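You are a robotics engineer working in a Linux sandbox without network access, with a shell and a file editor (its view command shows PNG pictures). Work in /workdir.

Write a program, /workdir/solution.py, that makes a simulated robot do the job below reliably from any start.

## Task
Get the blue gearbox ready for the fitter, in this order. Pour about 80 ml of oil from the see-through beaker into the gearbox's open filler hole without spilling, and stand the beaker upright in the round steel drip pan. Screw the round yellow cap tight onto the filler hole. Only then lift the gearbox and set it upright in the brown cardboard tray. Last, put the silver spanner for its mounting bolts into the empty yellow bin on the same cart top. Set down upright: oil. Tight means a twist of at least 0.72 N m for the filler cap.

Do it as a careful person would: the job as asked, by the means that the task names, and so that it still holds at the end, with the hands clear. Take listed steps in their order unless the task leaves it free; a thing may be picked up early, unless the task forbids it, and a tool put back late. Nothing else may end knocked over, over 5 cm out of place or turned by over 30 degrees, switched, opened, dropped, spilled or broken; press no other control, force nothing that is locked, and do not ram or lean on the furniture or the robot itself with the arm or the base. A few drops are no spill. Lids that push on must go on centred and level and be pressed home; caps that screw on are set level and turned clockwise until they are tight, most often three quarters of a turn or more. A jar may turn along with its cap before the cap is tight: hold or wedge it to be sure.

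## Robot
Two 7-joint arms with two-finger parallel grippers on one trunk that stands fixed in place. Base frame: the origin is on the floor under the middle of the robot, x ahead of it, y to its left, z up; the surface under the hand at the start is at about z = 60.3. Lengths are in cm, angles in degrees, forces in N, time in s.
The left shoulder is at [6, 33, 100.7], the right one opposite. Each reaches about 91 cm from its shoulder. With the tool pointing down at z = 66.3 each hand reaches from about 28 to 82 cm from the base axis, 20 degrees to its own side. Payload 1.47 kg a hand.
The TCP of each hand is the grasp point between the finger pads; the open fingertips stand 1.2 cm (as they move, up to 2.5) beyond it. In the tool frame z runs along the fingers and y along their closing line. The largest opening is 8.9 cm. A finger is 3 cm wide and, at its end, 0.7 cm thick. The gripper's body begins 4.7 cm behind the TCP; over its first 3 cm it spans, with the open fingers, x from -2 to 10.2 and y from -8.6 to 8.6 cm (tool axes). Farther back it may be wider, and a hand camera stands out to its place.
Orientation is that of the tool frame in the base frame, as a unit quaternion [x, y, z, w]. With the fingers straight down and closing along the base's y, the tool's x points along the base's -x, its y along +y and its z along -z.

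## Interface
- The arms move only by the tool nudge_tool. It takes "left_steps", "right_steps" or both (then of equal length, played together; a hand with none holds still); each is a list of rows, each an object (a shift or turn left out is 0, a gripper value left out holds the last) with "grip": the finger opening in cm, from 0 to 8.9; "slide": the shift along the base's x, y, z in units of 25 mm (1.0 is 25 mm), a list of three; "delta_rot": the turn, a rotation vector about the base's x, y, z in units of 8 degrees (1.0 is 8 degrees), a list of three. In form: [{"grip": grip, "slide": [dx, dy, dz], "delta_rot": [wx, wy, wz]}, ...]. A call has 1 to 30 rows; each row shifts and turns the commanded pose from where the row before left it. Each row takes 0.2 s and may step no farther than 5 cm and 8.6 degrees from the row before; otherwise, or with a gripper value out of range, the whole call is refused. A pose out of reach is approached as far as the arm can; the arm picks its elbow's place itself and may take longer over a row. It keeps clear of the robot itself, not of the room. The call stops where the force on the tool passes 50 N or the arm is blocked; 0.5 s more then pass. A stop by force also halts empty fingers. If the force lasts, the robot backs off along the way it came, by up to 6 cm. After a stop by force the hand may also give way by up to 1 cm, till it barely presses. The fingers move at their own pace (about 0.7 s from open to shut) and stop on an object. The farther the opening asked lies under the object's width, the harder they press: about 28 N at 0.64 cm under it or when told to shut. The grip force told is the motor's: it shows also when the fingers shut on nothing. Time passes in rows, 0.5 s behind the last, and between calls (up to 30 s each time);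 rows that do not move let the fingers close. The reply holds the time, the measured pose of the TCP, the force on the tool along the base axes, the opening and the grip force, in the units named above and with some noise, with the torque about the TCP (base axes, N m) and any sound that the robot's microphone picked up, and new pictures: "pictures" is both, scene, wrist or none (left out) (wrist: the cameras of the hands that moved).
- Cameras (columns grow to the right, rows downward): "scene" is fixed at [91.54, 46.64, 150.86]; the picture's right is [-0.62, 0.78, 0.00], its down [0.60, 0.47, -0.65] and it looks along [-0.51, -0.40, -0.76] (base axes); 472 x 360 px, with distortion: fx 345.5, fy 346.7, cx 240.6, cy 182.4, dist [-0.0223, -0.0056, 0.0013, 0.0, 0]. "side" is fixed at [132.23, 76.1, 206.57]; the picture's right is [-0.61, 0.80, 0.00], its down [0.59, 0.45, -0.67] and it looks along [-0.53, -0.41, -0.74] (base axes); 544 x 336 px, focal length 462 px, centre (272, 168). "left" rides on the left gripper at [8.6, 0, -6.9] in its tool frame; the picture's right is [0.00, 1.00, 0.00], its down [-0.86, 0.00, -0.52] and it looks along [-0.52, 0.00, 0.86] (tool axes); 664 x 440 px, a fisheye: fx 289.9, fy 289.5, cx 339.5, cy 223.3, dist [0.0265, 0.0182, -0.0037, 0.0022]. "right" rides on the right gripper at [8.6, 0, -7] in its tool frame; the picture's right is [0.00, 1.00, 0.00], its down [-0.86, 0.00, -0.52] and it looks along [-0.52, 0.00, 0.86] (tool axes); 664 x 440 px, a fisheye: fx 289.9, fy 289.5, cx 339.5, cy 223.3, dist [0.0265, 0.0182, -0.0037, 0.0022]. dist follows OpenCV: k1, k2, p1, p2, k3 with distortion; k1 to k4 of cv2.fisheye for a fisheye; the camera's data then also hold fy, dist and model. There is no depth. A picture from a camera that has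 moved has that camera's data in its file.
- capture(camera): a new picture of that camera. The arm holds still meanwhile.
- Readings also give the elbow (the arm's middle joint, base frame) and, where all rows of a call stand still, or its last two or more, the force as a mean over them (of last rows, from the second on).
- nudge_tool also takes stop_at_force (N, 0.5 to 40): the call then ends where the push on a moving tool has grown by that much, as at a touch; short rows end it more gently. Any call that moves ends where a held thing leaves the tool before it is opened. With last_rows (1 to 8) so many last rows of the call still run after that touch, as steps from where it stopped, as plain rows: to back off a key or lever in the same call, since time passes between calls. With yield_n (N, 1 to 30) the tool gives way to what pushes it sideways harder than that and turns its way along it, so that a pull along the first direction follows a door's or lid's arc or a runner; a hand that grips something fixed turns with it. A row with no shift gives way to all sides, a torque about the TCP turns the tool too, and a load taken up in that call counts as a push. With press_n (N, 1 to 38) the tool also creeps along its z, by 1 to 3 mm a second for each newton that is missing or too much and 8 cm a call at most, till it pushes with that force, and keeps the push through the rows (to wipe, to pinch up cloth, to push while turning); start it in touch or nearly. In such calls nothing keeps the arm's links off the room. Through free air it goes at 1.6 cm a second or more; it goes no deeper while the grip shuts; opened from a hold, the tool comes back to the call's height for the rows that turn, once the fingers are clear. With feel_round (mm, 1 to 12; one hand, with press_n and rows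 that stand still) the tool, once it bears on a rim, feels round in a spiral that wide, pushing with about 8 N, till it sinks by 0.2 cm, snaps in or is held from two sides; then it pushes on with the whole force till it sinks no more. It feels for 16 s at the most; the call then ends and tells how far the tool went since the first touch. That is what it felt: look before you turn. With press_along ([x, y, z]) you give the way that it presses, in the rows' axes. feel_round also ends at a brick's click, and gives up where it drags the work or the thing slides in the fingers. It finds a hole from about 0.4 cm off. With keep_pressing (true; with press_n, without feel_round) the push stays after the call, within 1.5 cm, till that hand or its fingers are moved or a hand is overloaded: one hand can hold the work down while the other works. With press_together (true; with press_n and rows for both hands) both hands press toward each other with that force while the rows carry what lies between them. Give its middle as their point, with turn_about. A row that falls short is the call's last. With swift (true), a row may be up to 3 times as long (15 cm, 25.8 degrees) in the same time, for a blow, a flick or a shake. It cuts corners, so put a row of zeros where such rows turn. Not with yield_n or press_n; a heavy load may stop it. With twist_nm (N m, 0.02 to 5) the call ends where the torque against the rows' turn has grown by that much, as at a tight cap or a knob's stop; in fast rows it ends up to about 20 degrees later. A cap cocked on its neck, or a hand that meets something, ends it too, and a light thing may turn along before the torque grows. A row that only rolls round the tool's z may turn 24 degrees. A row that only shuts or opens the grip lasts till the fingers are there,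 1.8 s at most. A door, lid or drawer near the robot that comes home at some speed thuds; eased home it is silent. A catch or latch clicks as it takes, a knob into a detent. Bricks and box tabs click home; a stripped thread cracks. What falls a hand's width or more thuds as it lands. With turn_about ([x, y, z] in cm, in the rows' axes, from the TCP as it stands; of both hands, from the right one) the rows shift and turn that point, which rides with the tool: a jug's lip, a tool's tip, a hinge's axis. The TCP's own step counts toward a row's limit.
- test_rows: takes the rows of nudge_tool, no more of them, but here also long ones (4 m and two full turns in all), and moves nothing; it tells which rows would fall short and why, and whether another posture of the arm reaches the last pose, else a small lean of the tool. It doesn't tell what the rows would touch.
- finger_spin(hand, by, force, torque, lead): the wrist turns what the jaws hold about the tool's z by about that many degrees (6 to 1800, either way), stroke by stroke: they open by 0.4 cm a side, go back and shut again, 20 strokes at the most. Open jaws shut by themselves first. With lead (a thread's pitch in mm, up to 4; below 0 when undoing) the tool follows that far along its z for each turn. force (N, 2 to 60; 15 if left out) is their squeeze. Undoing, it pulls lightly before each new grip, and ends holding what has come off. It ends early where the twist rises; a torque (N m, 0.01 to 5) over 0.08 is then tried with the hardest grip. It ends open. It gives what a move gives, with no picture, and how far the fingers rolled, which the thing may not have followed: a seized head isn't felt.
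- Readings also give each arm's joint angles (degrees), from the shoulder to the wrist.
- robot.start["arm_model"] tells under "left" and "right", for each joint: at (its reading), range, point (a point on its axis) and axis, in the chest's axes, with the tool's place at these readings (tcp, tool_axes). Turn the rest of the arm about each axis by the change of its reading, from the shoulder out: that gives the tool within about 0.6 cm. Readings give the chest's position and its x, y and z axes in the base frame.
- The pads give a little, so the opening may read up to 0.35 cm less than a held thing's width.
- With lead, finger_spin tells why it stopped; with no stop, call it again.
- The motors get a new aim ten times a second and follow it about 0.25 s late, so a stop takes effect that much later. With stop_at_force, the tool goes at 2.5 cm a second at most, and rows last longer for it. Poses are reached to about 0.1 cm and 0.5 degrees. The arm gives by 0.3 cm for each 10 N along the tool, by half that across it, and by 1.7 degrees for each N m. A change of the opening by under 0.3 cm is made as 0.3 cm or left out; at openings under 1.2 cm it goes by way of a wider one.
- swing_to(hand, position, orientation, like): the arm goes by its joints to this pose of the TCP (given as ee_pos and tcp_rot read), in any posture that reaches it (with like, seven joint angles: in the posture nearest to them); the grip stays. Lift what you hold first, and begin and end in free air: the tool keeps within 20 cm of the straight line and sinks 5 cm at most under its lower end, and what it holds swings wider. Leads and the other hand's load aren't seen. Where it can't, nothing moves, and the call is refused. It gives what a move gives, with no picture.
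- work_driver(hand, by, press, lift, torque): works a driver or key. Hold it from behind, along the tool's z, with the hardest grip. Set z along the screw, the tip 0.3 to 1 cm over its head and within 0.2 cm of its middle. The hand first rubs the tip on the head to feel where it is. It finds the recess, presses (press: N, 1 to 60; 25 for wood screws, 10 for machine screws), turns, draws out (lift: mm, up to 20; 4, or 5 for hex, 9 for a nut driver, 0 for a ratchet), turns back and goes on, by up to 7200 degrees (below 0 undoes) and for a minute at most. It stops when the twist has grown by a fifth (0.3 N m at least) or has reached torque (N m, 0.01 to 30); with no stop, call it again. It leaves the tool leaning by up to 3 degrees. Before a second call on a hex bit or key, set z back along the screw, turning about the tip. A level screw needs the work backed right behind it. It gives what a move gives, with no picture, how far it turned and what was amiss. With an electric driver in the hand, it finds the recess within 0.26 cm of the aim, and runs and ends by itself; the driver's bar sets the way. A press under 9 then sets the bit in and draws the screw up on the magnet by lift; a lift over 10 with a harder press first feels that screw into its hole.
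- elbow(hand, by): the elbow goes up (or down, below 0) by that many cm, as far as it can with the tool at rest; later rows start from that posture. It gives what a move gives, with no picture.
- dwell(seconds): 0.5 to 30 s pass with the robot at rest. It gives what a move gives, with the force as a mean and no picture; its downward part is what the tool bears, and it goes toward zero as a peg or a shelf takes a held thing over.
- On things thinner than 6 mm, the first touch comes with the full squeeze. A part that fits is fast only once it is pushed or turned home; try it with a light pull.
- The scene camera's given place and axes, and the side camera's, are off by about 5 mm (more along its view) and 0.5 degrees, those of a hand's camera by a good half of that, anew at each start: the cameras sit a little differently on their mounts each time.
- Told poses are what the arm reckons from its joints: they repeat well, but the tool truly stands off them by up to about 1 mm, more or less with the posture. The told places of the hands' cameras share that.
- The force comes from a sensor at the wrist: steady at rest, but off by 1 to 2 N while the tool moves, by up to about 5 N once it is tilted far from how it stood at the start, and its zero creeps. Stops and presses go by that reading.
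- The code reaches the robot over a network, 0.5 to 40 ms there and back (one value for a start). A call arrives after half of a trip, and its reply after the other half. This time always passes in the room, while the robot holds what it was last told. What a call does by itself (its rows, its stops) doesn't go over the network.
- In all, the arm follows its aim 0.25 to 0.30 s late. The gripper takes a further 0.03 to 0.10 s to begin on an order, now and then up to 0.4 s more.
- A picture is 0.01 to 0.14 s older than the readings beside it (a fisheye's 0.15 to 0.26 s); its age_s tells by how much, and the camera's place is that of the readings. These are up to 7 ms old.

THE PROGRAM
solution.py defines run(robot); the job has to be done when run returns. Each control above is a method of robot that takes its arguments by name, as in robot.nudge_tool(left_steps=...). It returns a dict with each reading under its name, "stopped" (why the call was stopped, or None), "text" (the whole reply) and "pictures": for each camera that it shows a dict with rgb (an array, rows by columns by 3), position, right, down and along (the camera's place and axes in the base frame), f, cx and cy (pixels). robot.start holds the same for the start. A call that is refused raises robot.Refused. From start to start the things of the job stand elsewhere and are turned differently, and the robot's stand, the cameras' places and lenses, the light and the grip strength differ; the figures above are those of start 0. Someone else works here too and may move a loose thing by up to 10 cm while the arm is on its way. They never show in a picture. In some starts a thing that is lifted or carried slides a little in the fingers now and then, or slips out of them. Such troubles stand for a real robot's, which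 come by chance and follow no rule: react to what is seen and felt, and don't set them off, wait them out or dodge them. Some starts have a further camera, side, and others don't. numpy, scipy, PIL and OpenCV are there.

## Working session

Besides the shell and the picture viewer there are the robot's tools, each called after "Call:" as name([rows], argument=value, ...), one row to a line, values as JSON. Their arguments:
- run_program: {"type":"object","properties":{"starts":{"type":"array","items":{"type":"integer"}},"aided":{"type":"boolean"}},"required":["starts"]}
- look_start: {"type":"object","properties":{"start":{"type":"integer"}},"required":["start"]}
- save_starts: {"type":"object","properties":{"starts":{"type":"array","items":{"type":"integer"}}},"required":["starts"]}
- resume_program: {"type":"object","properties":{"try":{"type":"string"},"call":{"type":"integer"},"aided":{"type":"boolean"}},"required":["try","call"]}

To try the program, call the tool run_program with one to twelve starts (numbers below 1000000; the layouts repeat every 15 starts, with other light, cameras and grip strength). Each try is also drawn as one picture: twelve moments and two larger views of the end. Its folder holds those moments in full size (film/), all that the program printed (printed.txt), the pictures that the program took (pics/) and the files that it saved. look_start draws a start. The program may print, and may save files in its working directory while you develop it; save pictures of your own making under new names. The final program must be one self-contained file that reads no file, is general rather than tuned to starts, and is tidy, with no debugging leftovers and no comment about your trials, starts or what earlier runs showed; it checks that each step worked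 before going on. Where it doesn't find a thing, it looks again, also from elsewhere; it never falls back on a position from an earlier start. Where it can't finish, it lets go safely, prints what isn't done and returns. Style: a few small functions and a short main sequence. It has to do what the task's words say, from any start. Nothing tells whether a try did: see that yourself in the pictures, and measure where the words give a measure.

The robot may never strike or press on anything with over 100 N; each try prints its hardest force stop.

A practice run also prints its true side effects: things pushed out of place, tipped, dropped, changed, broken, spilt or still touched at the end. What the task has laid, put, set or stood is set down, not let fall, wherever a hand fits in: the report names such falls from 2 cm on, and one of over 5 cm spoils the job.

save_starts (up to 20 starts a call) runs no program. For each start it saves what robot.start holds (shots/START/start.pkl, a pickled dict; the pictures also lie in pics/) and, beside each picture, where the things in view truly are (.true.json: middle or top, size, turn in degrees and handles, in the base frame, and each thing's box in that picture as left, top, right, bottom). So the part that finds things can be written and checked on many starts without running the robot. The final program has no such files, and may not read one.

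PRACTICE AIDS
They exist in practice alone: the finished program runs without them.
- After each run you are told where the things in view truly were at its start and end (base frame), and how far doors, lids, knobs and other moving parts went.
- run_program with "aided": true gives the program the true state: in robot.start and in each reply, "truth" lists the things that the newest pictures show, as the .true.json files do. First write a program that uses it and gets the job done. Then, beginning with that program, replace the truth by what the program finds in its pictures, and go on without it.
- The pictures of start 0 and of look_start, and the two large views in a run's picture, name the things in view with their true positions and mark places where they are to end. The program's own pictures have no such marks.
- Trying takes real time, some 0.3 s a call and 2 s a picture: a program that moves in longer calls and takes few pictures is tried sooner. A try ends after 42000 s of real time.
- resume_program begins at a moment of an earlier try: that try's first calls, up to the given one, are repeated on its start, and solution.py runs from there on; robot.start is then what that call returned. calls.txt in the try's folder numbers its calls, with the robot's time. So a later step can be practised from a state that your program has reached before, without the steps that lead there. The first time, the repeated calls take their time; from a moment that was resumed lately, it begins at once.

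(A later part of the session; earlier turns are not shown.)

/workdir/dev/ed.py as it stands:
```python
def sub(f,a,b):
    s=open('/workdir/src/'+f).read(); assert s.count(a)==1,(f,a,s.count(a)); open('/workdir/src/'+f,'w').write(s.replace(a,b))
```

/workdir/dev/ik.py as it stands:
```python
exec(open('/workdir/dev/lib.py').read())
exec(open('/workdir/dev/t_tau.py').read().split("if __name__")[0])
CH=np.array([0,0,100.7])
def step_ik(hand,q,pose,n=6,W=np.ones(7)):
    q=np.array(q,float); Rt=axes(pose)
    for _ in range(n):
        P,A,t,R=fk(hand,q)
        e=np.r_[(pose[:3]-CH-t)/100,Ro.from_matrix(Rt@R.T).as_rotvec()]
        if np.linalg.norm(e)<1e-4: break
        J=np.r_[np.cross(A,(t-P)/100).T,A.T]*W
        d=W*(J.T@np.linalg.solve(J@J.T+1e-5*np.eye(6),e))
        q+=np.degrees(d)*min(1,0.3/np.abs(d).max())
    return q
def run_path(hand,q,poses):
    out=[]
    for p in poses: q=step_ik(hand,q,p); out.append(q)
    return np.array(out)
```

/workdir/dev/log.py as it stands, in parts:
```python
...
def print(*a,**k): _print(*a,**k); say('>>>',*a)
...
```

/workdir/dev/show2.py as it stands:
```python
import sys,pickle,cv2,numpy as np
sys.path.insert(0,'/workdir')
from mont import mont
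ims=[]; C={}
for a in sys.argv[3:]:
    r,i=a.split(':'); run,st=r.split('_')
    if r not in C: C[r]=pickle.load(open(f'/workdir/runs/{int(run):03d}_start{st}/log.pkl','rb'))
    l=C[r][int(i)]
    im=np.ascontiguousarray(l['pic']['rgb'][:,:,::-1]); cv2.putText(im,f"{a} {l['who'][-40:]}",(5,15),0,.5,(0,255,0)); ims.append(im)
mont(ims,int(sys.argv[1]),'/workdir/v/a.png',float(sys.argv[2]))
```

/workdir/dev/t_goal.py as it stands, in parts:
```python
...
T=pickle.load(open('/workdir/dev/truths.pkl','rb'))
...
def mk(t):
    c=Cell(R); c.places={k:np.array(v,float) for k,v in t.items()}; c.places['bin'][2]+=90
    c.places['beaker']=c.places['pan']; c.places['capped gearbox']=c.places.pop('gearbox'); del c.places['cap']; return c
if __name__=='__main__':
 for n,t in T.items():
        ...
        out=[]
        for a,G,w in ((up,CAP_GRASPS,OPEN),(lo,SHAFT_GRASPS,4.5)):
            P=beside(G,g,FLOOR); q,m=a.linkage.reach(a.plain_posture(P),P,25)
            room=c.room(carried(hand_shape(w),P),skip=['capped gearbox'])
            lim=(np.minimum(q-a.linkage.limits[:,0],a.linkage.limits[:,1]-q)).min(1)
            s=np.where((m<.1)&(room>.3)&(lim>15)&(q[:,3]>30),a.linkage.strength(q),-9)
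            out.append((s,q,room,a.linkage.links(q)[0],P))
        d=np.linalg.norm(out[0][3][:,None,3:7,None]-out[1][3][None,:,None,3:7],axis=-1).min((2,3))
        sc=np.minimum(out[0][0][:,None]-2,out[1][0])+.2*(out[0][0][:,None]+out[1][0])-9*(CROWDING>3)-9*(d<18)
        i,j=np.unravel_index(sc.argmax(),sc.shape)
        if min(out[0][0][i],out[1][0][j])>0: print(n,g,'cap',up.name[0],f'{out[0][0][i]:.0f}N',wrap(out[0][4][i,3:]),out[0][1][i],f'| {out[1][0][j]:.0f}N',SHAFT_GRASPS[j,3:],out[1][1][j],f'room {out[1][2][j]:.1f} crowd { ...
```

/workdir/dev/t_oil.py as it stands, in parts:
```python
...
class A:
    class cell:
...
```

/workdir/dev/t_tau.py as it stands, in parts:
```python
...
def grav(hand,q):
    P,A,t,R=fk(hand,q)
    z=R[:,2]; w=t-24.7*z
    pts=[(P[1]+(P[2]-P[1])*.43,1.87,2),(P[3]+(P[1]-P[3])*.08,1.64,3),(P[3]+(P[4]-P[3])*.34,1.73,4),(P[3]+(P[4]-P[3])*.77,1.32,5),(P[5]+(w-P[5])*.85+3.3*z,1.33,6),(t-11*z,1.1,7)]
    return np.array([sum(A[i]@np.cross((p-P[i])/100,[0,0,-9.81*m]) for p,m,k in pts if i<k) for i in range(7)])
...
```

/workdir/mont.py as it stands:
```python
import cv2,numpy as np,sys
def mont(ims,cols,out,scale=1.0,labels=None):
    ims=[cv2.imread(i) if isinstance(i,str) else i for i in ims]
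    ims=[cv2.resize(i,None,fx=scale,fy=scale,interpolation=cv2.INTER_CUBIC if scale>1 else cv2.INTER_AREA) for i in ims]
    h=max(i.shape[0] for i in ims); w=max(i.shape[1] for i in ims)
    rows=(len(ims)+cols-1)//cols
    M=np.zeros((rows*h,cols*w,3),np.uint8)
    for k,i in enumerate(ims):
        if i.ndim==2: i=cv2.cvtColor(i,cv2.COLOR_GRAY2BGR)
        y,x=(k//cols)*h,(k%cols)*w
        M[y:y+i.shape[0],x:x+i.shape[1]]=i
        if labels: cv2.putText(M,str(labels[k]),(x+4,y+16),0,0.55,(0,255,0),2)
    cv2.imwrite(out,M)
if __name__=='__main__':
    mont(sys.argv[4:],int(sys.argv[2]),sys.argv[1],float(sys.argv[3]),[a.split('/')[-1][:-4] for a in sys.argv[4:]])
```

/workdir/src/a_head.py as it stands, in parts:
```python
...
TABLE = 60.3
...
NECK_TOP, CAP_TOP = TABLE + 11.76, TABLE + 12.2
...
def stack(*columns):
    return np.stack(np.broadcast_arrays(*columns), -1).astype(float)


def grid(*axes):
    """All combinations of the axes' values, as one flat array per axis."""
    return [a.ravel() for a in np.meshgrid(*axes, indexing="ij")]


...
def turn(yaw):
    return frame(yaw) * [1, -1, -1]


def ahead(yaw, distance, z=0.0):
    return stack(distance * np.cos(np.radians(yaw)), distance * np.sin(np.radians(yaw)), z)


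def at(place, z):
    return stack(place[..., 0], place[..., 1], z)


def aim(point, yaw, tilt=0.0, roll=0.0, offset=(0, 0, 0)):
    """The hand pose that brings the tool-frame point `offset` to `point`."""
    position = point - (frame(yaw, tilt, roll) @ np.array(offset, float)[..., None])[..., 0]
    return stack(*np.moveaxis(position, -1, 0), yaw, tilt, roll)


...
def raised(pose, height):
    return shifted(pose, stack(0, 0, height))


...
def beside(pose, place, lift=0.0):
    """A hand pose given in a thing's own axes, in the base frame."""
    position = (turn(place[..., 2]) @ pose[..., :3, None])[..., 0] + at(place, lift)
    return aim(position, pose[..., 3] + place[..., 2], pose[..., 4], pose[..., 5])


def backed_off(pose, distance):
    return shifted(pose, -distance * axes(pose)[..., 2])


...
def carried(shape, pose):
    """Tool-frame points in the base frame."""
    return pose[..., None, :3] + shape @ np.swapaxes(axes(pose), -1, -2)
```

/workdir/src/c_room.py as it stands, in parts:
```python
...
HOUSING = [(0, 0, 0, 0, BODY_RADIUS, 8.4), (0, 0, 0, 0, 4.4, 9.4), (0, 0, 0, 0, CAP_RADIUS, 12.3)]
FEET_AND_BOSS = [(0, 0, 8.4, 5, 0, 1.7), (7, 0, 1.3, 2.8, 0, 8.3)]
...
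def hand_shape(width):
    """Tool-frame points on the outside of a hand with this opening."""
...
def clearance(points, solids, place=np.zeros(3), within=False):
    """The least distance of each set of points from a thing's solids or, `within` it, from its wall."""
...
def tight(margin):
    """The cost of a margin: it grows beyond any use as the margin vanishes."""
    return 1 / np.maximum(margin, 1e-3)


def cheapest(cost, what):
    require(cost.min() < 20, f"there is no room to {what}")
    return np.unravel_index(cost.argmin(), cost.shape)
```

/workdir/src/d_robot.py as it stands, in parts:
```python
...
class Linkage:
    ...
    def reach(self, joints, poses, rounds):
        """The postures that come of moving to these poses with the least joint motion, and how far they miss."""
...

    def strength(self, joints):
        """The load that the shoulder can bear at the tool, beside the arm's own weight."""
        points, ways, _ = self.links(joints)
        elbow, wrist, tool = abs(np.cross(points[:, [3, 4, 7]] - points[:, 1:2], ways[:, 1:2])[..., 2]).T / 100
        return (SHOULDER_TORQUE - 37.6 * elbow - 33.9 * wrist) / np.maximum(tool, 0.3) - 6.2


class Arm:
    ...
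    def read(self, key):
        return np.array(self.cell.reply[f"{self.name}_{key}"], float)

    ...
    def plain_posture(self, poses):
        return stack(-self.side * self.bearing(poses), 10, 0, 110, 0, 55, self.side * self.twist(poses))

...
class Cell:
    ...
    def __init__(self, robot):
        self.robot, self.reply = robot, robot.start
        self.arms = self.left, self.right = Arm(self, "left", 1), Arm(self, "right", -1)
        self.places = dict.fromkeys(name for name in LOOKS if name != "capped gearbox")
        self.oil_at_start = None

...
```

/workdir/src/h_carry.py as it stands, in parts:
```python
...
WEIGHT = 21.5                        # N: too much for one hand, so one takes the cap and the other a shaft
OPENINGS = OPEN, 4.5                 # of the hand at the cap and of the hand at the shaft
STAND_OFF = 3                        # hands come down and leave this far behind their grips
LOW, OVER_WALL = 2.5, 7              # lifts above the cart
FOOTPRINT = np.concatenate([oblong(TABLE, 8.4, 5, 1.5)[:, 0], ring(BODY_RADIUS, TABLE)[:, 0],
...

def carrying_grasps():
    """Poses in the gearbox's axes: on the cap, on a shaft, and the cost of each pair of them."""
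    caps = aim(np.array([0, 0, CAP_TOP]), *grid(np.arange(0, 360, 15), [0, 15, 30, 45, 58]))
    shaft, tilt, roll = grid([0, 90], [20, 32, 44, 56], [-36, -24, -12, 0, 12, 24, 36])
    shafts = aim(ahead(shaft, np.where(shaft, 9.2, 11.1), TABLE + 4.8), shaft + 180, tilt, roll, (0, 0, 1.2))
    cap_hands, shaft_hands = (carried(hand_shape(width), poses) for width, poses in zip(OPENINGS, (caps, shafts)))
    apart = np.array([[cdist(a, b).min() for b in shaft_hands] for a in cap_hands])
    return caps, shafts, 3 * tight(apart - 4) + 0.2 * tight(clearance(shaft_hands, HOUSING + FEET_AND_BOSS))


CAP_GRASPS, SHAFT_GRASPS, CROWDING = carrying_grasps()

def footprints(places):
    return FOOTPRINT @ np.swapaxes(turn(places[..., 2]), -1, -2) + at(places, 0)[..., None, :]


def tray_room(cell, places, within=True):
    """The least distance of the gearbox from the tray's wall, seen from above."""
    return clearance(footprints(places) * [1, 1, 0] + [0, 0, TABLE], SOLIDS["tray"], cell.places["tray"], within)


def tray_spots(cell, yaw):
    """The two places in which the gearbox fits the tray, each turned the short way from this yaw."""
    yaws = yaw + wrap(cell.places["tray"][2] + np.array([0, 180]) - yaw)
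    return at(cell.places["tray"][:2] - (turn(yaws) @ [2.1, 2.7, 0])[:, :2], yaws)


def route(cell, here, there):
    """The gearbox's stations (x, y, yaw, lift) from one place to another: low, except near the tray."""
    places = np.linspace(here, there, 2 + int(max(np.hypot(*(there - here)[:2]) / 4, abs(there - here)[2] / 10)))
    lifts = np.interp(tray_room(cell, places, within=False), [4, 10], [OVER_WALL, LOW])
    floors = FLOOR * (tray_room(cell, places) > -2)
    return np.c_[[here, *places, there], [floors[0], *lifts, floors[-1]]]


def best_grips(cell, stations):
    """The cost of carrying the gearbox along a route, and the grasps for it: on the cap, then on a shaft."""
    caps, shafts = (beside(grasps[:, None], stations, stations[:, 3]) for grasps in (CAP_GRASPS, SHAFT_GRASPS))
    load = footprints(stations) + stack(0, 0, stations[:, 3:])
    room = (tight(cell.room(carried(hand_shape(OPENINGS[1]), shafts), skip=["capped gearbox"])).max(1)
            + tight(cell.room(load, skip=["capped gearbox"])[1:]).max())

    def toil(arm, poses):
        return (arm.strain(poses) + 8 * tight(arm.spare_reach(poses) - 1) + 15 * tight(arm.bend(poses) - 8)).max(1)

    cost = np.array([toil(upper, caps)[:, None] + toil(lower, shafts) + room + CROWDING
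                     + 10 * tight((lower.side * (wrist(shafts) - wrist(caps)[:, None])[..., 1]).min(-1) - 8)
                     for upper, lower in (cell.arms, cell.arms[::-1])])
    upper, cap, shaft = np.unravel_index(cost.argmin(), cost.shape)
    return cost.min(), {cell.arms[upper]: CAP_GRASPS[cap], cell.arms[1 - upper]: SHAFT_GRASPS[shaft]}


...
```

```bash
cd /workdir; python3 - <<'E'
s=open('/workdir/src/h_carry.py').read()
a=s.index('def carrying_grasps'); b=s.index('CAP_GRASPS, SHAFT')
s=s[:a]+'''def carrying_grasps():
    """Poses in the gearbox's axes: on the cap, on a shaft, and the cost of each pair of them."""
    caps = aim(np.array([0, 0, CAP_TOP]), *grid(np.arange(0, 360, 15), [0, 20, 40, 55]))
    shaft, tilt, roll = grid([0, 90], [-32, -16, 34, 45, 56], np.arange(-36, 37, 12))
    shafts = aim(ahead(shaft, np.where(shaft, 8.6, 10.9), TABLE + 4.8), shaft + 180 * (tilt > 0), tilt, roll, (0, 0, 1.2))
    cap_hands, shaft_hands = (carried(hand_shape(width), poses) for width, poses in zip(OPENINGS, (caps, shafts)))
    apart = np.array([[cdist(a, b).min() for b in shaft_hands] for a in cap_hands])
    return caps, shafts, 3 * tight(apart - 3.5) + 0.1 * tight(clearance(shaft_hands, HOUSING + FEET_AND_BOSS))


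'''+s[b:]
s=s.replace('OPEN, 4.5 ','OPEN, 3.8 ')
open('/workdir/src/h_carry.py','w').write(s)
s=open('/workdir/dev/t_goal.py').read()
s=s.replace("(lo,SHAFT_GRASPS,4.5)","(lo,SHAFT_GRASPS,3.8)").replace("a.plain_posture(P)","a.plain_posture(P)+[-15,45,25,-25,0,-25,0]")
s=s.replace("s=np.where((m<.1)&(room>.3)&(lim>15)&(q[:,3]>30),a.linkage.strength(q),-9)","s=10*tight(a.linkage.strength(q)-10)+.5*tight(room)+20*tight(lim-10)+20*tight(q[:,3]-22)+100*(m>.1)+(P[:,4]/60)**2")
s=s.replace("sc=np.minimum(out[0][0][:,None]-2,out[1][0])+.2*(out[0][0][:,None]+out[1][0])-9*(CROWDING>3)-9*(d<18)","sc=out[0][0][:,None]+out[1][0]+CROWDING+5*tight(d-16)").replace('sc.argmax','sc.argmin')
s=s.replace("if min(out[0][0][i],out[1][0][j])>0: print(n,g,","if sc.min()<25: print(n,g,f'c{sc.min():.1f}',").replace("{out[0][0][i]:.0f}N","{up.linkage.strength(out[0][1])[i]:.0f}N").replace("{out[1][0][j]:.0f}N","{lo.linkage.strength(out[1][1])[j]:.0f}N")
open('/workdir/dev/t_goal.py','w').write(s)
E
OMP_NUM_THREADS=1 python3 dev/t_goal.py
```

```text
0 [69. -1. 85.] c8.6 cap l 16N [-5.  0.  0.] [ 25.  74.   9.  40. -10.  67.  26.] | 35N [ 90. -32. -12.] [  53.   56.  -22.  110.   -4.  -14. -121.] room 0.8 crowd 1.7 d 20
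0 [69. -1. 85.] c7.9 cap r 16N [10.  0.  0.] [ 23.  70.   9.  46. -10.  64.  21.] | 35N [ 90. -32. -24.] [  64.   61.  -30.   94.  -34.   23. -111.] room 0.5 crowd 1.3 d 21
0 [ 64.   4. -95.] c4.4 cap l 46N [-80.  40.   0.] [-18.  60.  44. 100.   6.  18. -82.] | 39N [  0. -32.   0.] [-13.  62.  35.  97.   4.  21.  95.] room 1.1 crowd 0.7 d 29
0 [ 64.   4. -95.] c9.2 cap r 19N [55.  0.  0.] [ 27.  63.   9.  60. -10.  58. -18.] | 26N [  0. -16.  36.] [ 63.  69. -29.  79. -24.  26. -15.] room 1.1 crowd 1.4 d 17
1 [75. -5. 76.] c11.6 cap r 23N [76. 40.  0.] [ -8.  72.  38.  68.   5.  32. -78.] | 15N [  0. -16. -12.] [12. 89. 20. 28. -4. 52. 87.] room 0.4 crowd 1.2 d 25
1 [  71.    0. -104.] c5.1 cap l 28N [-74.  40.   0.] [ -7.  67.  39.  81.   4.  21. -72.] | 33N [  0. -32.   0.] [-14.  65.  34.  90.   3.  21. 101.] room 1.1 crowd 0.9 d 29
2 [ 78. -12.  84.] c14.0 cap r 17N [84. 40.  0.] [ -7.  82.  37.  41.   5.  56. -89.] | 19N [270.  45. -24.] [ 45.  77. -13.  74.   7. -19.  44.] room 0.3 crowd 5.2 d 26
2 [ 74.  -8. -96.] c6.3 cap l 19N [-66.  40.   0.] [  8.  74.  33.  63.  -0.  20. -55.] | 26N [  0. -32.   0.] [-17.  71.  32.  73.   3.  40.  88.] room 1.1 crowd 0.9 d 29
3 [  67.    5. -180.] c5.0 cap l 36N [-90.  40.   0.] [-15.  63.  41.  87.   7.  33. -91.] | 29N [ 90. -32.   0.] [-5. 68. 33. 80.  3. 31. 94.] room 1.1 crowd 0.8 d 27
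3 [  67.    5. -180.] c6.9 cap r 22N [105.  40.   0.] [  3.  74.  37.  58.   6.  52. -94.] | 42N [180.  34. -24.] [ 22.  53.   7. 127.   1. -40.  30.] room 0.8 crowd 2.0 d 28
3 [62. -0.  0.] c9.2 cap l 19N [90. 20.  0.] [ 36.  67.   0.  52. -17.  74. 132.] | 24N [ 90. -16. -36.] [ 62.  70. -26.  72. -25.  35. -10.] room 1.0 crowd 3.2 d 20
3 [62. -0.  0.] c4.5 cap r 43N [90. 40.  0.] [-13.  61.  43.  95.   7.  25. -87.] | 41N [ 90. -32.   0.] [-15.  61.  35.  97.   4.  25.  89.] room 1.1 crowd 0.8 d 27
4 [ 70.  -6. -90.] c5.5 cap l 23N [-75.  40.   0.] [  2.  70.  37.  73.   3.  22. -67.] | 34N [  0. -32.  12.] [-22.  67.  36.  89.   2.  22.  77.] room 0.8 crowd 0.8 d 29
4 [ 76. -10.  90.] c6.7 cap r 27N [60. 40.  0.] [-14.  67.  38.  81.   2.  17. -65.] | 22N [  0. -32. -24.] [-0. 78. 34. 69. -6. 11. 88.] room 0.5 crowd 1.0 d 29
5 [78. -1. 66.] c12.3 cap r 18N [81. 55.  0.] [ -4.  89.  50.  43.   7.  44. -91.] | 26N [270.  56.   0.] [ 27.  71.  -1.  95.   3. -42.   1.] room 0.6 crowd 4.6 d 29
5 [  74.    5. -114.] c5.8 cap l 25N [-69.  40.   0.] [ -9.  69.  38.  76.   4.  23. -71.] | 28N [  0. -32.   0.] [ -5.  67.  31.  85.  -0.  14. 119.] room 1.1 crowd 1.2 d 28
7 [ 80. -13. 103.] c8.1 cap r 21N [58. 40.  0.] [-12.  73.  36.  66.   2.  24. -65.] | 17N [  0. -32. -24.] [ 11.  81.  23.  59.  -9.   7. 113.] room 0.5 crowd 1.2 d 27
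7 [ 74. -10. -77.] c7.1 cap l 19N [-77.  55.   0.] [  3.  88.  52.  51.   3.  27. -81.] | 29N [  0. -16.  36.] [-20.  70.  33.  89.  -6.  -1.  63.] room 1.1 crowd 1.2 d 29
8 [ 76.  -6. -90.] c6.9 cap l 24N [-60.  55.   0.] [ -3.  84.  51.  68.  -4.   4. -65.] | 24N [  0. -32.  12.] [-16.  74.  34.  69.   1.  32.  78.] room 0.8 crowd 1.0 d 30
8 [ 81. -10.  90.] c10.9 cap r 18N [75. 55.  0.] [ -9.  90.  50.  38.   7.  47. -91.] | 15N [  0. -16. -36.] [ 19.  83.   7.  52. -11.   7. 112.] room 1.1 crowd 1.9 d 28
9 [ 64. -13. -87.] c4.9 cap l 25N [-72.  40.   0.] [  9.  66.  35.  82.  -0.  10. -54.] | 39N [  0. -32.   0.] [-28.  62.  33.  91.   4.  39.  75.] room 1.1 crowd 0.7 d 29
9 [ 70. -17.  93.] c14.4 cap l 16N [-87.  55.   0.] [ 15.  92.  51.  36.   5.  39. -84.] | 48N [270.  45.  24.] [-11.  63.  23. 125.  -6. -50.   5.] room 0.3 crowd 5.2 d 27
9 [ 70. -17.  93.] c5.8 cap r 39N [78. 40.  0.] [-27.  62.  42.  90.   8.  31. -90.] | 24N [  0. -32. -24.] [  8.  72.  27.  81.  -8.  -2. 105.] room 0.5 crowd 0.8 d 30
10 [  76.  -19. -176.] c8.9 cap r 16N [-11.   0.   0.] [  7.  71.   9.  44. -10.  65.  25.] | 17N [  0. -32.  24.] [  51.   77.  -15.   63.   -7.    3. -109.] room 0.5 crowd 1.0 d 23
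10 [ 72. -25.   4.] c8.6 cap r 26N [94. 40.  0.] [ -25.   70.   36.   64.    6.   60. -106.] | 15N [ 90. -32. -24.] [ 26.  87.  22.  46.  -9.  13. 115.] room 0.5 crowd 0.9 d 28
11 [ 70.  -7. -99.] c5.3 cap l 24N [-69.  40.   0.] [  4.  69.  36.  76.   1.  16. -59.] | 34N [  0. -32.   0.] [-21.  64.  34.  89.   4.  29.  90.] room 1.1 crowd 0.9 d 29
11 [ 75. -12.  81.] c6.6 cap r 25N [81. 40.  0.] [-15.  71.  38.  69.   6.  40. -87.] | 18N [  0. -16. -36.] [ 16.  75.  13.  69. -10.  -1. 101.] room 1.1 crowd 1.1 d 27
12 [ 79. -11. -90.] c10.2 cap l 14N [-45.  55.   0.] [ 18.  91.  34.  40. -10.   2. -33.] | 24N [  0. -32.  24.] [-22.  78.  39.  69.  -1.  23.  67.] room 0.5 crowd 1.1 d 29
13 [75.  4.  0.] c12.7 cap r 25N [75. 55.  0.] [ -8.  84.  53.  64.   4.  23. -84.] | 20N [270.  34.   0.] [ -8.  80.  32.  52.   3.  50. -93.] room 0.1 crowd 2.2 d 30
13 [  79.    9. -180.] c9.1 cap l 19N [-75.  40.   0.] [ -7.  78.  37.  53.   4.  42. -79.] | 17N [ 90. -32.  24.] [ 5. 86. 34. 51. -5. 20. 88.] room 0.5 crowd 1.3 d 27
14 [79.  1. 93.] c7.8 cap r 22N [48. 55.  0.] [ -4.  83.  45.  68.  -8.  -3. -51.] | 23N [  0. -32. -24.] [-11.  78.  36.  70.  -4.  14.  80.] room 0.5 crowd 1.1 d 29
14 [ 74.   4. -87.] c6.0 cap l 26N [-72.  40.   0.] [ -9.  69.  39.  76.   4.  25. -74.] | 22N [  0. -32.  12.] [-6. 76. 33. 67.  0. 30. 84.] room 0.8 crowd 0.8 d 29
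```

```bash
cd /workdir; python3 - <<'E'
s=open('/workdir/src/h_carry.py').read()
s=s.replace("[-32, -16, 34, 45, 56], np.arange(-36, 37, 12)","[-44, -32, -18, 34, 45, 56, 66], np.arange(-48, 49, 12)").replace("TABLE + 4.8), shaft","TABLE + 5), shaft")
s=s.replace("np.arange(0, 360, 15), [0, 20, 40, 55]","np.arange(0, 360, 10), [0, 20, 40, 55]")
s=s.replace('''    return at(cell.places["tray"][:2] - (turn(yaws) @ [2.1, 2.7, 0])[:, :2], yaws)''','''    nearer = -0.7 * np.cos(np.radians(yaws))
    return at(cell.places["tray"][:2] + (turn(yaws) @ stack(nearer - 2.1, -2.7, 0)[..., None])[:, :2, 0], yaws)''')
open('/workdir/src/h_carry.py','w').write(s)
s=open('/workdir/dev/t_goal.py').read()
s=s.replace("  c=mk(t)\n","  if sys.argv[1:] and str(n) not in sys.argv: continue\n  c=mk(t)\n")
s=s.replace("        if sc.min()<25:","        if 'v' in sys.argv: print('   ',g,up.name,[(G[k,3:],round(o[0][k],1),round(o[2][k],1),round(o[1][k,3])) for o,G in zip(out,(CAP_GRASPS,SHAFT_GRASPS)) for k in o[0].argsort()[:4]])\n        if sc.min()<25:")
open('/workdir/dev/t_goal.py','w').write(s)
E
OMP_NUM_THREADS=1 python3 dev/t_goal.py 6 13 12 v | sed 's/np.float64//g;s/array//g'
```

```text
    [ 83.   4. 179.] left [(([180.,  55.,   0.]), (3.3), (4.1), 63), (([140.,  55.,   0.]), (3.4), (2.4), 63), (([190.,  55.,   0.]), (3.4), (5.0), 59), (([170.,  55.,   0.]), (3.6), (3.5), 65), (([180.,  34.,  12.]), (2.7), (1.1), 78), (([180.,  45.,   0.]), (2.7), (1.0), 78), (([180.,  34.,   0.]), (2.7), (1.1), 72), (([  0., -32., -12.]), (2.8), (1.0), 77)]
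6 [ 83.   4. 179.] c12.2 cap l 20N [-51.  55.   0.] [ -7.  87.  50.  59.  -4.   8. -64.] | 15N [ 90. -32.  24.] [ 5. 93. 35. 34. -4. 30. 83.] room 0.7 crowd 2.3 d 27
    [ 83.   4. 179.] right [(([220.,  55.,   0.]), (4.9), (6.4), 45), (([190.,  55.,   0.]), (5.0), (5.0), 45), (([230.,  55.,   0.]), (5.1), (6.6), 41), (([200.,  55.,   0.]), (5.2), (6.0), 46), (([180.,  34.,   0.]), (2.2), (1.1), 88), (([180.,  34., -12.]), (2.3), (1.1), 91), (([180.,  34.,  12.]), (2.3), (1.1), 82), (([  0., -32.,   0.]), (2.4), (1.2), 86)]
    [78. -1. -1.] left [(([ 0., 55.,  0.]), (2.9), (6.0), 70), (([310.,  55.,   0.]), (2.9), (5.7), 70), (([320.,  55.,   0.]), (2.9), (6.4), 72), (([350.,  55.,   0.]), (2.9), (6.0), 72), (([ 90., -18., -48.]), (603.7), (-3.4), 40), (([ 90., -32., -48.]), (604.3), (-4.2), 35), (([ 90., -44., -48.]), (605.4), (-5.8), 30), (([ 90., -32., -36.]), (612.9), (-4.6), 24)]
    [78. -1. -1.] right [(([50., 40.,  0.]), (2.6), (6.6), 68), (([40., 40.,  0.]), (2.7), (6.3), 71), (([ 0., 55.,  0.]), (2.7), (6.0), 75), (([50., 55.,  0.]), (2.7), (6.7), 75), (([ 90., -18., -48.]), (502.1), (-3.4), 78), (([ 90., -18., -36.]), (502.1), (-3.4), 75), (([ 90., -32., -36.]), (502.1), (-4.6), 74), (([270.,  34.,  36.]), (502.2), (-1.2), 73)]
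    [ 79. -11. -90.] left [(([70., 55.,  0.]), (5.6), (7.5), 41), (([50., 55.,  0.]), (5.6), (6.7), 41), (([40., 55.,  0.]), (5.6), (6.4), 38), (([60., 55.,  0.]), (5.8), (7.0), 42), (([  0., -18.,  36.]), (2.1), (1.1), 83), (([  0., -18.,  24.]), (2.2), (1.6), 74), (([180.,  34., -24.]), (2.7), (0.8), 68), (([  0., -18.,  12.]), (2.8), (1.8), 57)]
12 [ 79. -11. -90.] c9.9 cap l 15N [-50.  55.   0.] [ 16.  93.  42.  38.  -8.   7. -45.] | 24N [  0. -32.  24.] [-22.  78.  39.  70.  -1.  23.  67.] room 0.7 crowd 1.0 d 29
    [ 79. -11. -90.] right [(([130.,  40.,   0.]), (2.2), (6.6), 78), (([140.,  40.,   0.]), (2.3), (6.3), 74), (([120.,  40.,   0.]), (2.3), (6.9), 81), (([90., 40.,  0.]), (2.3), (7.7), 80), (([  0., -18., -24.]), (20103.8), (1.6), 16), (([  0., -18., -36.]), (20103.8), (1.1), 16), (([ 90., -18.,  24.]), (20103.9), (1.5), 16), (([  0., -18., -12.]), (20103.9), (1.8), 16)]
    [ 85. -15.  90.] left [(([90., 20.,  0.]), (20103.8), (7.9), 16), (([90., 40.,  0.]), (20103.8), (7.7), 16), (([100.,  40.,   0.]), (20103.8), (7.8), 16), (([100.,  20.,   0.]), (20103.8), (7.7), 16), (([270.,  34.,   0.]), (2.2), (1.7), 87), (([270.,  34., -12.]), (2.2), (1.3), 84), (([270.,  34.,  12.]), (2.2), (1.3), 90), (([270.,  45.,   0.]), (2.4), (1.3), 92)]
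    [ 85. -15.  90.] right [(([260.,  55.,   0.]), (3.0), (7.7), 68), (([310.,  55.,   0.]), (3.0), (6.6), 66), (([300.,  55.,   0.]), (3.0), (7.0), 69), (([270.,  55.,   0.]), (3.1), (7.6), 70), (([270.,  45.,  24.]), (105.1), (0.4), 42), (([270.,  56.,  12.]), (106.6), (0.3), 41), (([270.,  45.,   0.]), (107.3), (1.3), 29), (([270.,  45., -12.]), (108.1), (0.8), 29)]
    [74.  4.  0.] left [(([310.,  40.,   0.]), (1.9), (6.9), 87), (([300.,  40.,   0.]), (1.9), (7.3), 82), (([320.,  40.,   0.]), (2.0), (6.5), 89), (([ 0., 40.,  0.]), (2.0), (6.0), 87), (([270.,  34.,  36.]), (122.6), (0.1), 24), (([ 90., -18., -48.]), (603.6), (-1.0), 41), (([ 90., -32., -48.]), (604.3), (-2.3), 34), (([ 90., -44., -48.]), (606.0), (-2.7), 29)]
    [74.  4.  0.] right [(([50., 40.,  0.]), (2.3), (6.6), 76), (([60., 40.,  0.]), (2.3), (6.9), 72), (([40., 40.,  0.]), (2.4), (6.3), 78), (([10., 40.,  0.]), (2.4), (6.0), 77), (([270.,  34.,   0.]), (5.8), (0.1), 57), (([270.,  34.,  24.]), (6.2), (0.1), 86), (([270.,  34.,  12.]), (6.4), (0.1), 75), (([270.,  34.,  36.]), (11.2), (0.1), 92)]
13 [74.  4.  0.] c10.9 cap r 24N [80. 55.  0.] [ -7.  84.  52.  62.   6.  30. -88.] | 21N [270.  34.   0.] [ -9.  78.  33.  57.   3.  48. -93.] room 0.1 crowd 1.7 d 30
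    [  78.    9. -180.] left [(([130.,  40.,   0.]), (2.2), (6.6), 78), (([140.,  40.,   0.]), (2.2), (6.3), 81), (([180.,  40.,   0.]), (2.2), (6.0), 82), (([150.,  40.,   0.]), (2.2), (6.2), 83), (([180.,  34.,  12.]), (2.5), (1.1), 81), (([  0., -32., -12.]), (2.6), (1.0), 80), (([180.,  34.,   0.]), (2.6), (1.1), 74), (([180.,  45.,   0.]), (2.6), (1.0), 80)]
13 [  78.    9. -180.] c8.2 cap l 21N [-70.  40.   0.] [ -9.  74.  37.  63.   4.  33. -75.] | 18N [ 90. -32.  24.] [ 4. 84. 34. 55. -5. 18. 89.] room 0.7 crowd 1.5 d 27
    [  78.    9. -180.] right [(([230.,  55.,   0.]), (3.9), (6.6), 54), (([190.,  55.,   0.]), (3.9), (6.0), 54), (([200.,  55.,   0.]), (4.1), (6.0), 56), (([220.,  55.,   0.]), (4.1), (6.4), 56), (([180.,  34.,   0.]), (1.8), (1.1), 105), (([180.,  34.,  12.]), (1.9), (1.1), 101), (([180.,  34., -12.]), (1.9), (1.1), 108), (([  0., -32., -12.]), (1.9), (1.0), 99)]
```

```bash
cd /workdir; python3 - <<'E'
import sys; sys.path.insert(0,'/workdir/dev')
from ed import sub
s=open('/workdir/src/h_carry.py').read()
a=s.index('def best_grips')
s=s[:a]+'''def rehearse(arm, grasps, stations):
    """For each grasp: the cost of a route to the arm, the arm's posture above its start, and its links on the way."""
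    aloft = [0, 0, 0, ALOFT / 2]
    stations = np.array([stations[0] + aloft + aloft, stations[0] + aloft, *stations, stations[-1] + aloft + aloft])
    poses = beside(grasps, stations[:, None], stations[:, 3:])
    joints, cost, links = arm.plain_posture(poses[-1]) + ELBOW_OUT, 0, []
    for pose in poses[::-1]:
        joints, miss = arm.linkage.reach(joints, pose, 4 if links else 20)
        margin = abs(joints[..., None] - arm.linkage.limits).min((1, 2))
        cost = np.maximum(cost, 10 * tight(arm.linkage.strength(joints) - WEIGHT / 2) + 20 * miss
                          + 20 * tight(arm.linkage.leeway(joints) - 10) + 20 * tight(68 - abs(joints[:, 3] - 90)))
        links.append(arm.linkage.links(joints)[0][:, 3:7])
    return cost + (grasps[:, 4] / 60) ** 2, joints, np.stack(links, 1)


def best_grips(cell, here, there):
    """The cost of a carry, and for the hand at the cap and the one at a shaft: its grasp and its first posture."""
    stations, best = route(cell, here, there), (np.inf, None)
    hands = carried(hand_shape(OPENINGS[1]), beside(SHAFT_GRASPS[:, None], stations, stations[:, 3]))
    load = footprints(stations[1:]) + stack(0, 0, stations[1:, 3:])
    room = sum(tight(cell.room(points, skip=["capped gearbox"])).max(-1) for points in (hands, load)) / 2
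    for upper, lower in (cell.arms, cell.arms[::-1]):
        cap_cost, cap_joints, cap_links = rehearse(upper, CAP_GRASPS, stations)
        shaft_cost, shaft_joints, shaft_links = rehearse(lower, SHAFT_GRASPS, stations)
        cost = cap_cost[:, None] + shaft_cost + room + CROWDING
        caps, shafts = np.unravel_index(cost.argsort(None)[:300], cost.shape)
        apart = np.linalg.norm(cap_links[caps, :, :, None] - shaft_links[shafts, :, None], axis=-1).min((1, 2, 3))
        cost = cost[caps, shafts] + 10 * tight(apart - 17)
        cap, shaft = caps[cost.argmin()], shafts[cost.argmin()]
        if cost.min() < best[0]:
            best = cost.min(), {upper: (CAP_GRASPS[cap], cap_joints[cap]), lower: (SHAFT_GRASPS[shaft], shaft_joints[shaft])}
    return best


def plan_carry(cell):
    """The next place for the gearbox: in the tray or, if it has to be turned far, first on the way there."""
    here = cell.places["capped gearbox"]
    goals = tray_spots(cell, here[2])
    plans = [(best_grips(cell, here, goal)[0], *goal) for goal in goals]
    stages = [(at(here + way * (goal - here), goal[2] + swivel), goal)
              for goal in goals for way in (0.15, 0.4) for swivel in (-40, 0, 40)]
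    for cost, *stage in sorted((best_grips(cell, stage, goal)[0], *stage) for stage, goal in stages):
        for hops in (1, 2):
            if cost + 4 * hops < min(plans)[0]:
                spot = here + (stage - here) / hops
                plans.append((cost + hops * (2 + best_grips(cell, here, spot)[0] / 3), *spot))
    plans = np.array(plans)
    return plans[cheapest(plans[:, 0] / 2, "carry the gearbox")][1:]


def pack_gearbox(cell):
    pass
'''
s=s.replace("        margin = abs(joints[..., None] - arm.linkage.limits).min((1, 2))\n","")
s=s.replace("LOW, OVER_WALL = 2.5, 7              # lifts above the cart","LOW, OVER_WALL, ALOFT = 2.5, 7, 19   # lifts above the cart\nELBOW_OUT = [-15, 45, 25, -25, 0, -25, 0]     # spares the shoulder")
open('/workdir/src/h_carry.py','w').write(s)
sub('d_robot.py','''    def strength(self, joints):''','''    def leeway(self, joints):
        return np.minimum(joints - self.limits[:, 0], self.limits[:, 1] - joints).min(1)

    def strength(self, joints):''')
E
cat > dev/t_carry.py <<'E'
exec(open('/workdir/dev/t_goal.py').read().split("if __name__")[0])
def sim(c,st,G):
    s=''
    fine=np.concatenate([np.linspace(a,b,4)[:-1] for a,b in zip(st,st[1:])]+[st[-1:]])
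    for k,(a,(g,q)) in enumerate(G.items()):
        P=beside(g,fine,fine[:,3]); p0=raised(backed_off(P[0],3),ALOFT)
        q=step_ik(a.name,q,p0,80)
        Q=run_path(a.name,q,np.concatenate([np.linspace(p0,P[0],8),P]))[8:]
        tq=np.max([abs(tau(a.name,x,np.array([0,0,-(13,11)[k]]),np.zeros(3))+grav(a.name,x)) for x in Q],0)
        s+=f' | {a.name[0]} {g[3]%360:.0f},{g[4]:.0f},{g[5]:.0f} q{Q[0].round().astype(int).tolist()} q4>{Q[:,3].min():.0f} lee{a.linkage.leeway(Q).min():.0f} dq{abs(np.diff(Q,axis=0)).max():.0f} t{tq[1:4]}'.replace(', ',' ')
    return s
if __name__=='__main__':
  extra=[float(x) for x in sys.argv[1:]] or [0]
  for n,t in T.items():
   for e in extra:
    c=mk(t); c.places['capped gearbox'][2]+=e
    for i in range(4):
        t0=time.time(); h=c.places['capped gearbox']
        try: g=plan_carry(c)
        except Failed as f: print(n,e,f); break
        st=route(c,h,g); cost,G=best_grips(c,h,g); done=tray_room(c,g)>0
        print(n,'TRAY' if done else 'hop ',h,g,f'c{cost:.1f} {time.time()-t0:.0f}s',sim(c,st,G),flush=True)
        c.places['capped gearbox']=g
        if done: break
E
OMP_NUM_THREADS=1 timeout 570 python3 dev/t_carry.py
```

```text
0 hop  [  30.   -6. -124.] [ 44.  -2. -95.] c8.3 7s  | l 110,40,0 q[79 25 -13 136 -102 27 151] q4>124 lee24 dq4 t[30.  5. 16.] | r 90,-32,0 q[-6 40 28 129 13 35 41] q4>65 lee49 dq7 t[40.  9. 15.]
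0 TRAY [ 44.  -2. -95.] [ 64.   4. -95.] c6.6 5s  | l 350,40,0 q[-17 48 50 127 22 14 -106] q4>80 lee52 dq4 t[38. 15. 16.] | r 0,-32,-24 q[-29 49 39 128 14 29 93] q4>67 lee45 dq5 t[40. 13. 14.]
1 TRAY [ 45.  -5. 175.] [ 71.   0. 256.] c7.2 6s  | l 30,40,0 q[-4 66 49 85 -12 66 -116] q4>81 lee52 dq3 t[40. 18. 17.] | r 0,-32,12 q[50 56 26 118 95 -56 147] q4>100 lee28 dq6 t[35. 14. 13.]
2 TRAY [ 36. -12. -82.] [ 74.  -8. -96.] c9.3 6s  | l 20,55,0 q[-1 80 59 136 10 -62 -73] q4>61 lee33 dq5 t[43. 21. 13.] | r 180,45,12 q[-54 50 42 138 11 31 -119] q4>51 lee35 dq5 t[42. 15. 14.]
3 hop  [36.  3. -1.] [ 40.   2. -40.] c8.6 10s  | l 210,0,0 q[21 23 22 137 -21 23 -90] q4>130 lee38 dq4 t[27.  5. 16.] | r 0,-32,12 q[4 67 36 81 -10 63 32] q4>81 lee51 dq3 t[36. 14. 13.]
3 TRAY [ 40.   2. -40.] [62. -0.  0.] c7.8 5s  | r 50,40,0 q[82 41 -13 134 65 -30 -3] q4>112 lee42 dq13 t[35. 10. 16.] | l 270,45,-12 q[-20 64 40 100 -2 57 -112] q4>88 lee48 dq3 t[35. 16. 12.]
4 TRAY [ 27.  -6. -18.] [ 70.  -6. -90.] c6.5 6s  | l 20,40,0 q[73 48 18 115 101 -54 -23] q4>76 lee40 dq5 t[41. 16. 17.] | r 0,-32,12 q[-26 53 45 126 -15 37 41] q4>89 lee52 dq3 t[37. 15. 14.]
5 TRAY [50. -4. 80.] [78. -1. 66.] c14.9 9s  | r 0,55,0 q[-43 72 60 133 6 -6 -99] q4>67 lee36 dq5 t[42. 22. 14.] | l 270,45,-24 q[17 71 36 133 21 -75 -1] q4>96 lee20 dq4 t[35. 15. 12.]
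6 hop  [ 49.  -7. 165.] [ 54.  -5. 219.] c6.5 6s  | l 90,40,0 q[-24 73 60 110 -41 25 -59] q4>110 lee45 dq4 t[34. 23. 15.] | r 90,-32,-12 q[-28 45 39 133 36 12 75] q4>65 lee46 dq5 t[40. 10. 15.]
6 TRAY [ 54.  -5. 219.] [ 83.   4. 179.] c15.6 6s  | l 120,55,0 q[13 70 46 112 33 -68 -47] q4>49 lee27 dq8 t[46. 19. 14.] | r 90,-32,36 q[-44 78 53 109 -22 20 42] q4>53 lee29 dq4 t[44. 21. 16.]
7 hop  [  35.   -4. -170.] [  42.   -5. -217.] c8.1 8s  | r 270,0,0 q[2 25 38 139 -37 26 -28] q4>130 lee41 dq2 t[26.  6. 14.] | l 90,-32,48 q[93 77 -31 67 -13 75 16] q4>67 lee41 dq4 t[38. 17. 12.]
7 TRAY [  42.   -5. -217.] [  80.  -13. -257.] c9.4 6s  | r 320,55,0 q[-47 64 59 136 6 17 -111] q4>67 lee37 dq4 t[42. 22. 13.] | l 0,-32,-24 q[88 50 -7 138 67 -36 155] q4>59 lee20 dq7 t[44. 10. 17.]
8 TRAY [ 40. -20. -47.] [ 76.  -6. -90.] c7.9 6s  | l 30,55,0 q[51 73 37 88 61 -70 -44] q4>68 lee24 dq4 t[42. 18. 15.] | r 0,-32,24 q[-60 58 47 126 -11 31 29] q4>82 lee45 dq3 t[38. 17. 14.]
9 TRAY [  46.   -4. -177.] [  70.  -17. -267.] c7.7 5s  | r 350,40,0 q[-6 65 46 83 -17 80 -133] q4>83 lee42 dq3 t[37. 16. 16.] | l 180,34,12 q[76 61 0 93 125 -45 -59] q4>73 lee41 dq17 t[40. 15. 15.]
10 TRAY [ 38. -11.  56.] [ 71. -25.   4.] c14.1 6s  | r 100,40,0 q[-24 45 46 122 -4 55 -132] q4>52 lee43 dq4 t[43. 14. 16.] | l 270,34,24 q[138 74 -48 130 74 8 -3] q4>51 lee33 dq15 t[45. 18. 18.]
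11 TRAY [ 36. -16.   2.] [ 70.  -7. -99.] c6.7 6s  | l 20,40,0 q[127 85 -71 100 48 50 72] q4>68 lee33 dq11 t[45. 26. 20.] | r 0,-32,12 q[-25 64 46 100 -27 65 27] q4>93 lee54 dq3 t[34. 16. 13.]
12 TRAY [ 42. -22. 179.] [ 79. -11. 270.] c18.2 6s  | l 40,55,0 q[8 90 67 64 -19 63 -98] q4>38 lee26 dq6 t[48. 24. 18.] | r 0,-18,24 q[61 42 2 141 108 -30 133] q4>74 lee29 dq9 t[42. 11. 17.]
13 TRAY [  34.   -4. -112.] [  78.    9. -180.] c10.1 6s  | l 110,40,0 q[48 52 35 122 81 -63 -23] q4>63 lee32 dq7 t[43. 15. 17.] | r 90,-32,24 q[-35 63 50 123 -20 32 37] q4>56 lee35 dq4 t[44. 19. 17.]
14 hop  [  36.   -9. -127.] [ 51.  -4. -87.] c8.0 7s  | l 10,40,0 q[-10 54 53 127 0 13 -89] q4>124 lee53 dq4 t[27. 17. 13.] | r 0,-18,-48 q[-39 44 35 146 31 32 98] q4>62 lee33 dq9 t[38. 11. 13.]
14 TRAY [ 51.  -4. -87.] [ 74.   4. -87.] c7.0 5s  | l 20,40,0 q[-8 52 46 126 14 -17 -66] q4>80 lee51 dq4 t[41. 15. 17.] | r 0,-32,12 q[-35 54 44 133 7 -3 69] q4>67 lee43 dq5 t[42. 14. 16.]
```

```bash
cd /workdir; grep -h "FIT trial/calibrate" runs/018_*/log.txt | sed 's/.*array(\(.*\)), array(\(.*\)))/\2/' | tr '\n' ' '; echo; grep -n "FIT\|FIND gearbox\|>>>" runs/018_start13/log.txt | cut -c1-200; grep -n "MEASURE\|>>>\|FIT\|NOTE\|set_down" runs/018_start9/log.txt | cut -c1-220 | head -30; python3 dev/show2.py 3 0.7 18_13:9 18_13:10 18_13:11 18_13:12 18_13:13 18_13:5
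```

```text
[0.97, 0.99, 0.95, 0.94, 0.95], dtype=float32 [0.93, 0.93, 0.96, 0.98, 0.97], dtype=float32 [0.97, 0.98, 0.99, 0.98, 0.93], dtype=float32 [0.96, 0.96, 0.99, 0.97, 0.98], dtype=float32 [0.96, 0.96, 0.96, 0.98, 0.96], dtype=float32 [0.95, 0.96, 0.97, 0.94, 0.99], dtype=float32 [0.99, 0.99, 0.93, 0.95, 0.95], dtype=float32 [0.95, 0.93, 0.97, 0.9 , 0.97], dtype=float32 [0.93, 1.  , 0.94, 0.83, 0.95], dtype=float32 [0.9 , 0.93, 0.96, 0.55, 0.91], dtype=float32 [0.95, 0.95, 0.97, 0.86, 0.93], dtype=float32 [0.9 , 0.93, 0.94, 0.53, 0.89], dtype=float32 [0.98, 0.98, 1.  , 0.91, 0.92], dtype=float32 [0.97, 0.99, 0.93, 0.96, 0.98], dtype=float32 [0.93, 0.99, 0.93, 0.98, 0.93], dtype=float32 [0.94, 0.94, 0.94, 0.95, 0.99], dtype=float32 [0.96, 0.94, 0.92, 0.97, 0.93], dtype=float32 [0.98, 0.96, 1.  , 0.94, 0.97], dtype=float32 [0.99, 0.99, 0.98, 0.91, 0.97], dtype=float32 [0.94, 0.97, 0.97, 0.94, 1.  ], dtype=float32 [1.  , 1.  , 0.95, 0.98, 0.98], dtype=float32 [0.93, 0.92, 0.96, 0.93, 1.  ], dtype=float32 [0.95, 0.98, 1.  , 0.92, 0.89], dtype=float32 [0.98, 0.99, 0.95, 0.97, 0.95], dtype=float32 [1.  , 0.97, 0.98, 0.96, 0.99], dtype=float32 [0.97, 0.97, 0.96, 0.98, 0.99], dtype=float32 
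10:  FIND gearbox trial/survey/find v3 z92 err [-0.36 -0.18 -0.3 ] sure 1.91 (3.7s)
14:  FIND gearbox trial/calibrate_cameras/relocate/find v4 z90 err [0.29 0.32 0.15] sure 2.33 (0.5s)
20:  FIT trial/calibrate_cameras/fit_outline (array([33.75, -4.45, -0.37, -0.22,  0.15,  0.18, -0.1 , -0.14]), array([0.93, 1.  , 0.94, 0.83, 0.95], dtype=float32))
22:  FIND gearbox trial/calibrate_cameras/relocate/find v9 z90 err [-0.29  0.31  0.62] sure 2.30 (0.5s)
28:  FIT trial/calibrate_cameras/fit_outline (array([33.56, -4.2 , -0.46, -0.1 , -0.09,  0.32,  1.66, -2.8 ]), array([0.9 , 0.93, 0.96, 0.55, 0.91], dtype=float32))
29:>>> Could not set up the cameras: the right camera's views of the gearbox do not agree
39:  FIND gearbox trial/survey/find v17 z92 err [-0.16 -0.16 -0.92] sure 1.81 (3.6s)
43:  FIND gearbox trial/calibrate_cameras/relocate/find v18 z90 err [ 0.12 -0.18  0.38] sure 2.38 (0.4s)
49:  FIT trial/calibrate_cameras/fit_outline (array([33.75, -4.46, -0.38, -0.21,  0.16,  0.27, -0.14,  0.05]), array([0.95, 0.95, 0.97, 0.86, 0.93], dtype=float32))
51:  FIND gearbox trial/calibrate_cameras/relocate/find v23 z90 err [-0.29  0.31  0.61] sure 2.32 (0.4s)
57:  FIT trial/calibrate_cameras/fit_outline (array([33.54, -4.19, -0.52, -0.07, -0.07,  0.38,  1.86, -2.91]), array([0.9 , 0.93, 0.94, 0.53, 0.89], dtype=float32))
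58:>>> Could not set up the cameras: the right camera's views of the gearbox do not agree
59:>>> real 282 calls 90 pics 28
20:  FIT trial/calibrate_cameras/fit_outline (array([46.3 , -3.91,  0.02, -0.25,  0.48, -0.28,  0.2 , -0.11]), array([1.  , 0.97, 0.98, 0.96, 0.99], dtype=float32))
28:  FIT trial/calibrate_cameras/fit_outline (array([46.37, -3.87,  0.02,  0.08,  0.38,  0.03, -0.08, -0.21]), array([0.97, 0.97, 0.96, 0.98, 0.99], dtype=float32))
50:  FIT trial/pour_oil/measure/measure/find_rim/fit_outline (array([ 0.92, -0.06, -0.31]), array([0.89], dtype=float32))
51:>>> Could not pour the oil and stand the beaker in the pan: the beaker has slid in the hand
55:#74 t148 r3 trial/get_clear/let_go/set_down  | L6 [47.2 14.0 77.4 49.9 44.8 -0.2] F[-0.2 0.8 -2.3] T[-0.08 -0.05 -0.07] w7.06 g27.2 q[-8 36 54 128 -82 76 150]
56:#75 t151 r7 trial/get_clear/let_go/set_down  | L12 [47.3 14.0 71.5 49.4 44.4 0.0] F[-0.1 0.9 -0.4] T[-0.14 -0.04 -0.08] w7.06 g27.0 q[-4 46 48 125 -89 76 155]
57:   NOTE stopped in row 11 (left hand): the force on the tool changed by as much as was asked; the commanded pose now lies on the row's line, as far along as the tool got | stopped in row 11 (left hand): the force on t
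58:>>> The left hand cannot get clear: a move was stopped: stopped in row 11 (left hand): the force on the tool changed by as much as was asked; the commanded pose now lies on the row's line, as far along as the tool got
73:   NOTE None | heard: thud, thud
76:   NOTE None | heard: thud, thud
92:>>> Could not pour the oil and stand the beaker in the pan: the fingers have not closed on the thing
96:>>> real 618 calls 113 pics 30
```

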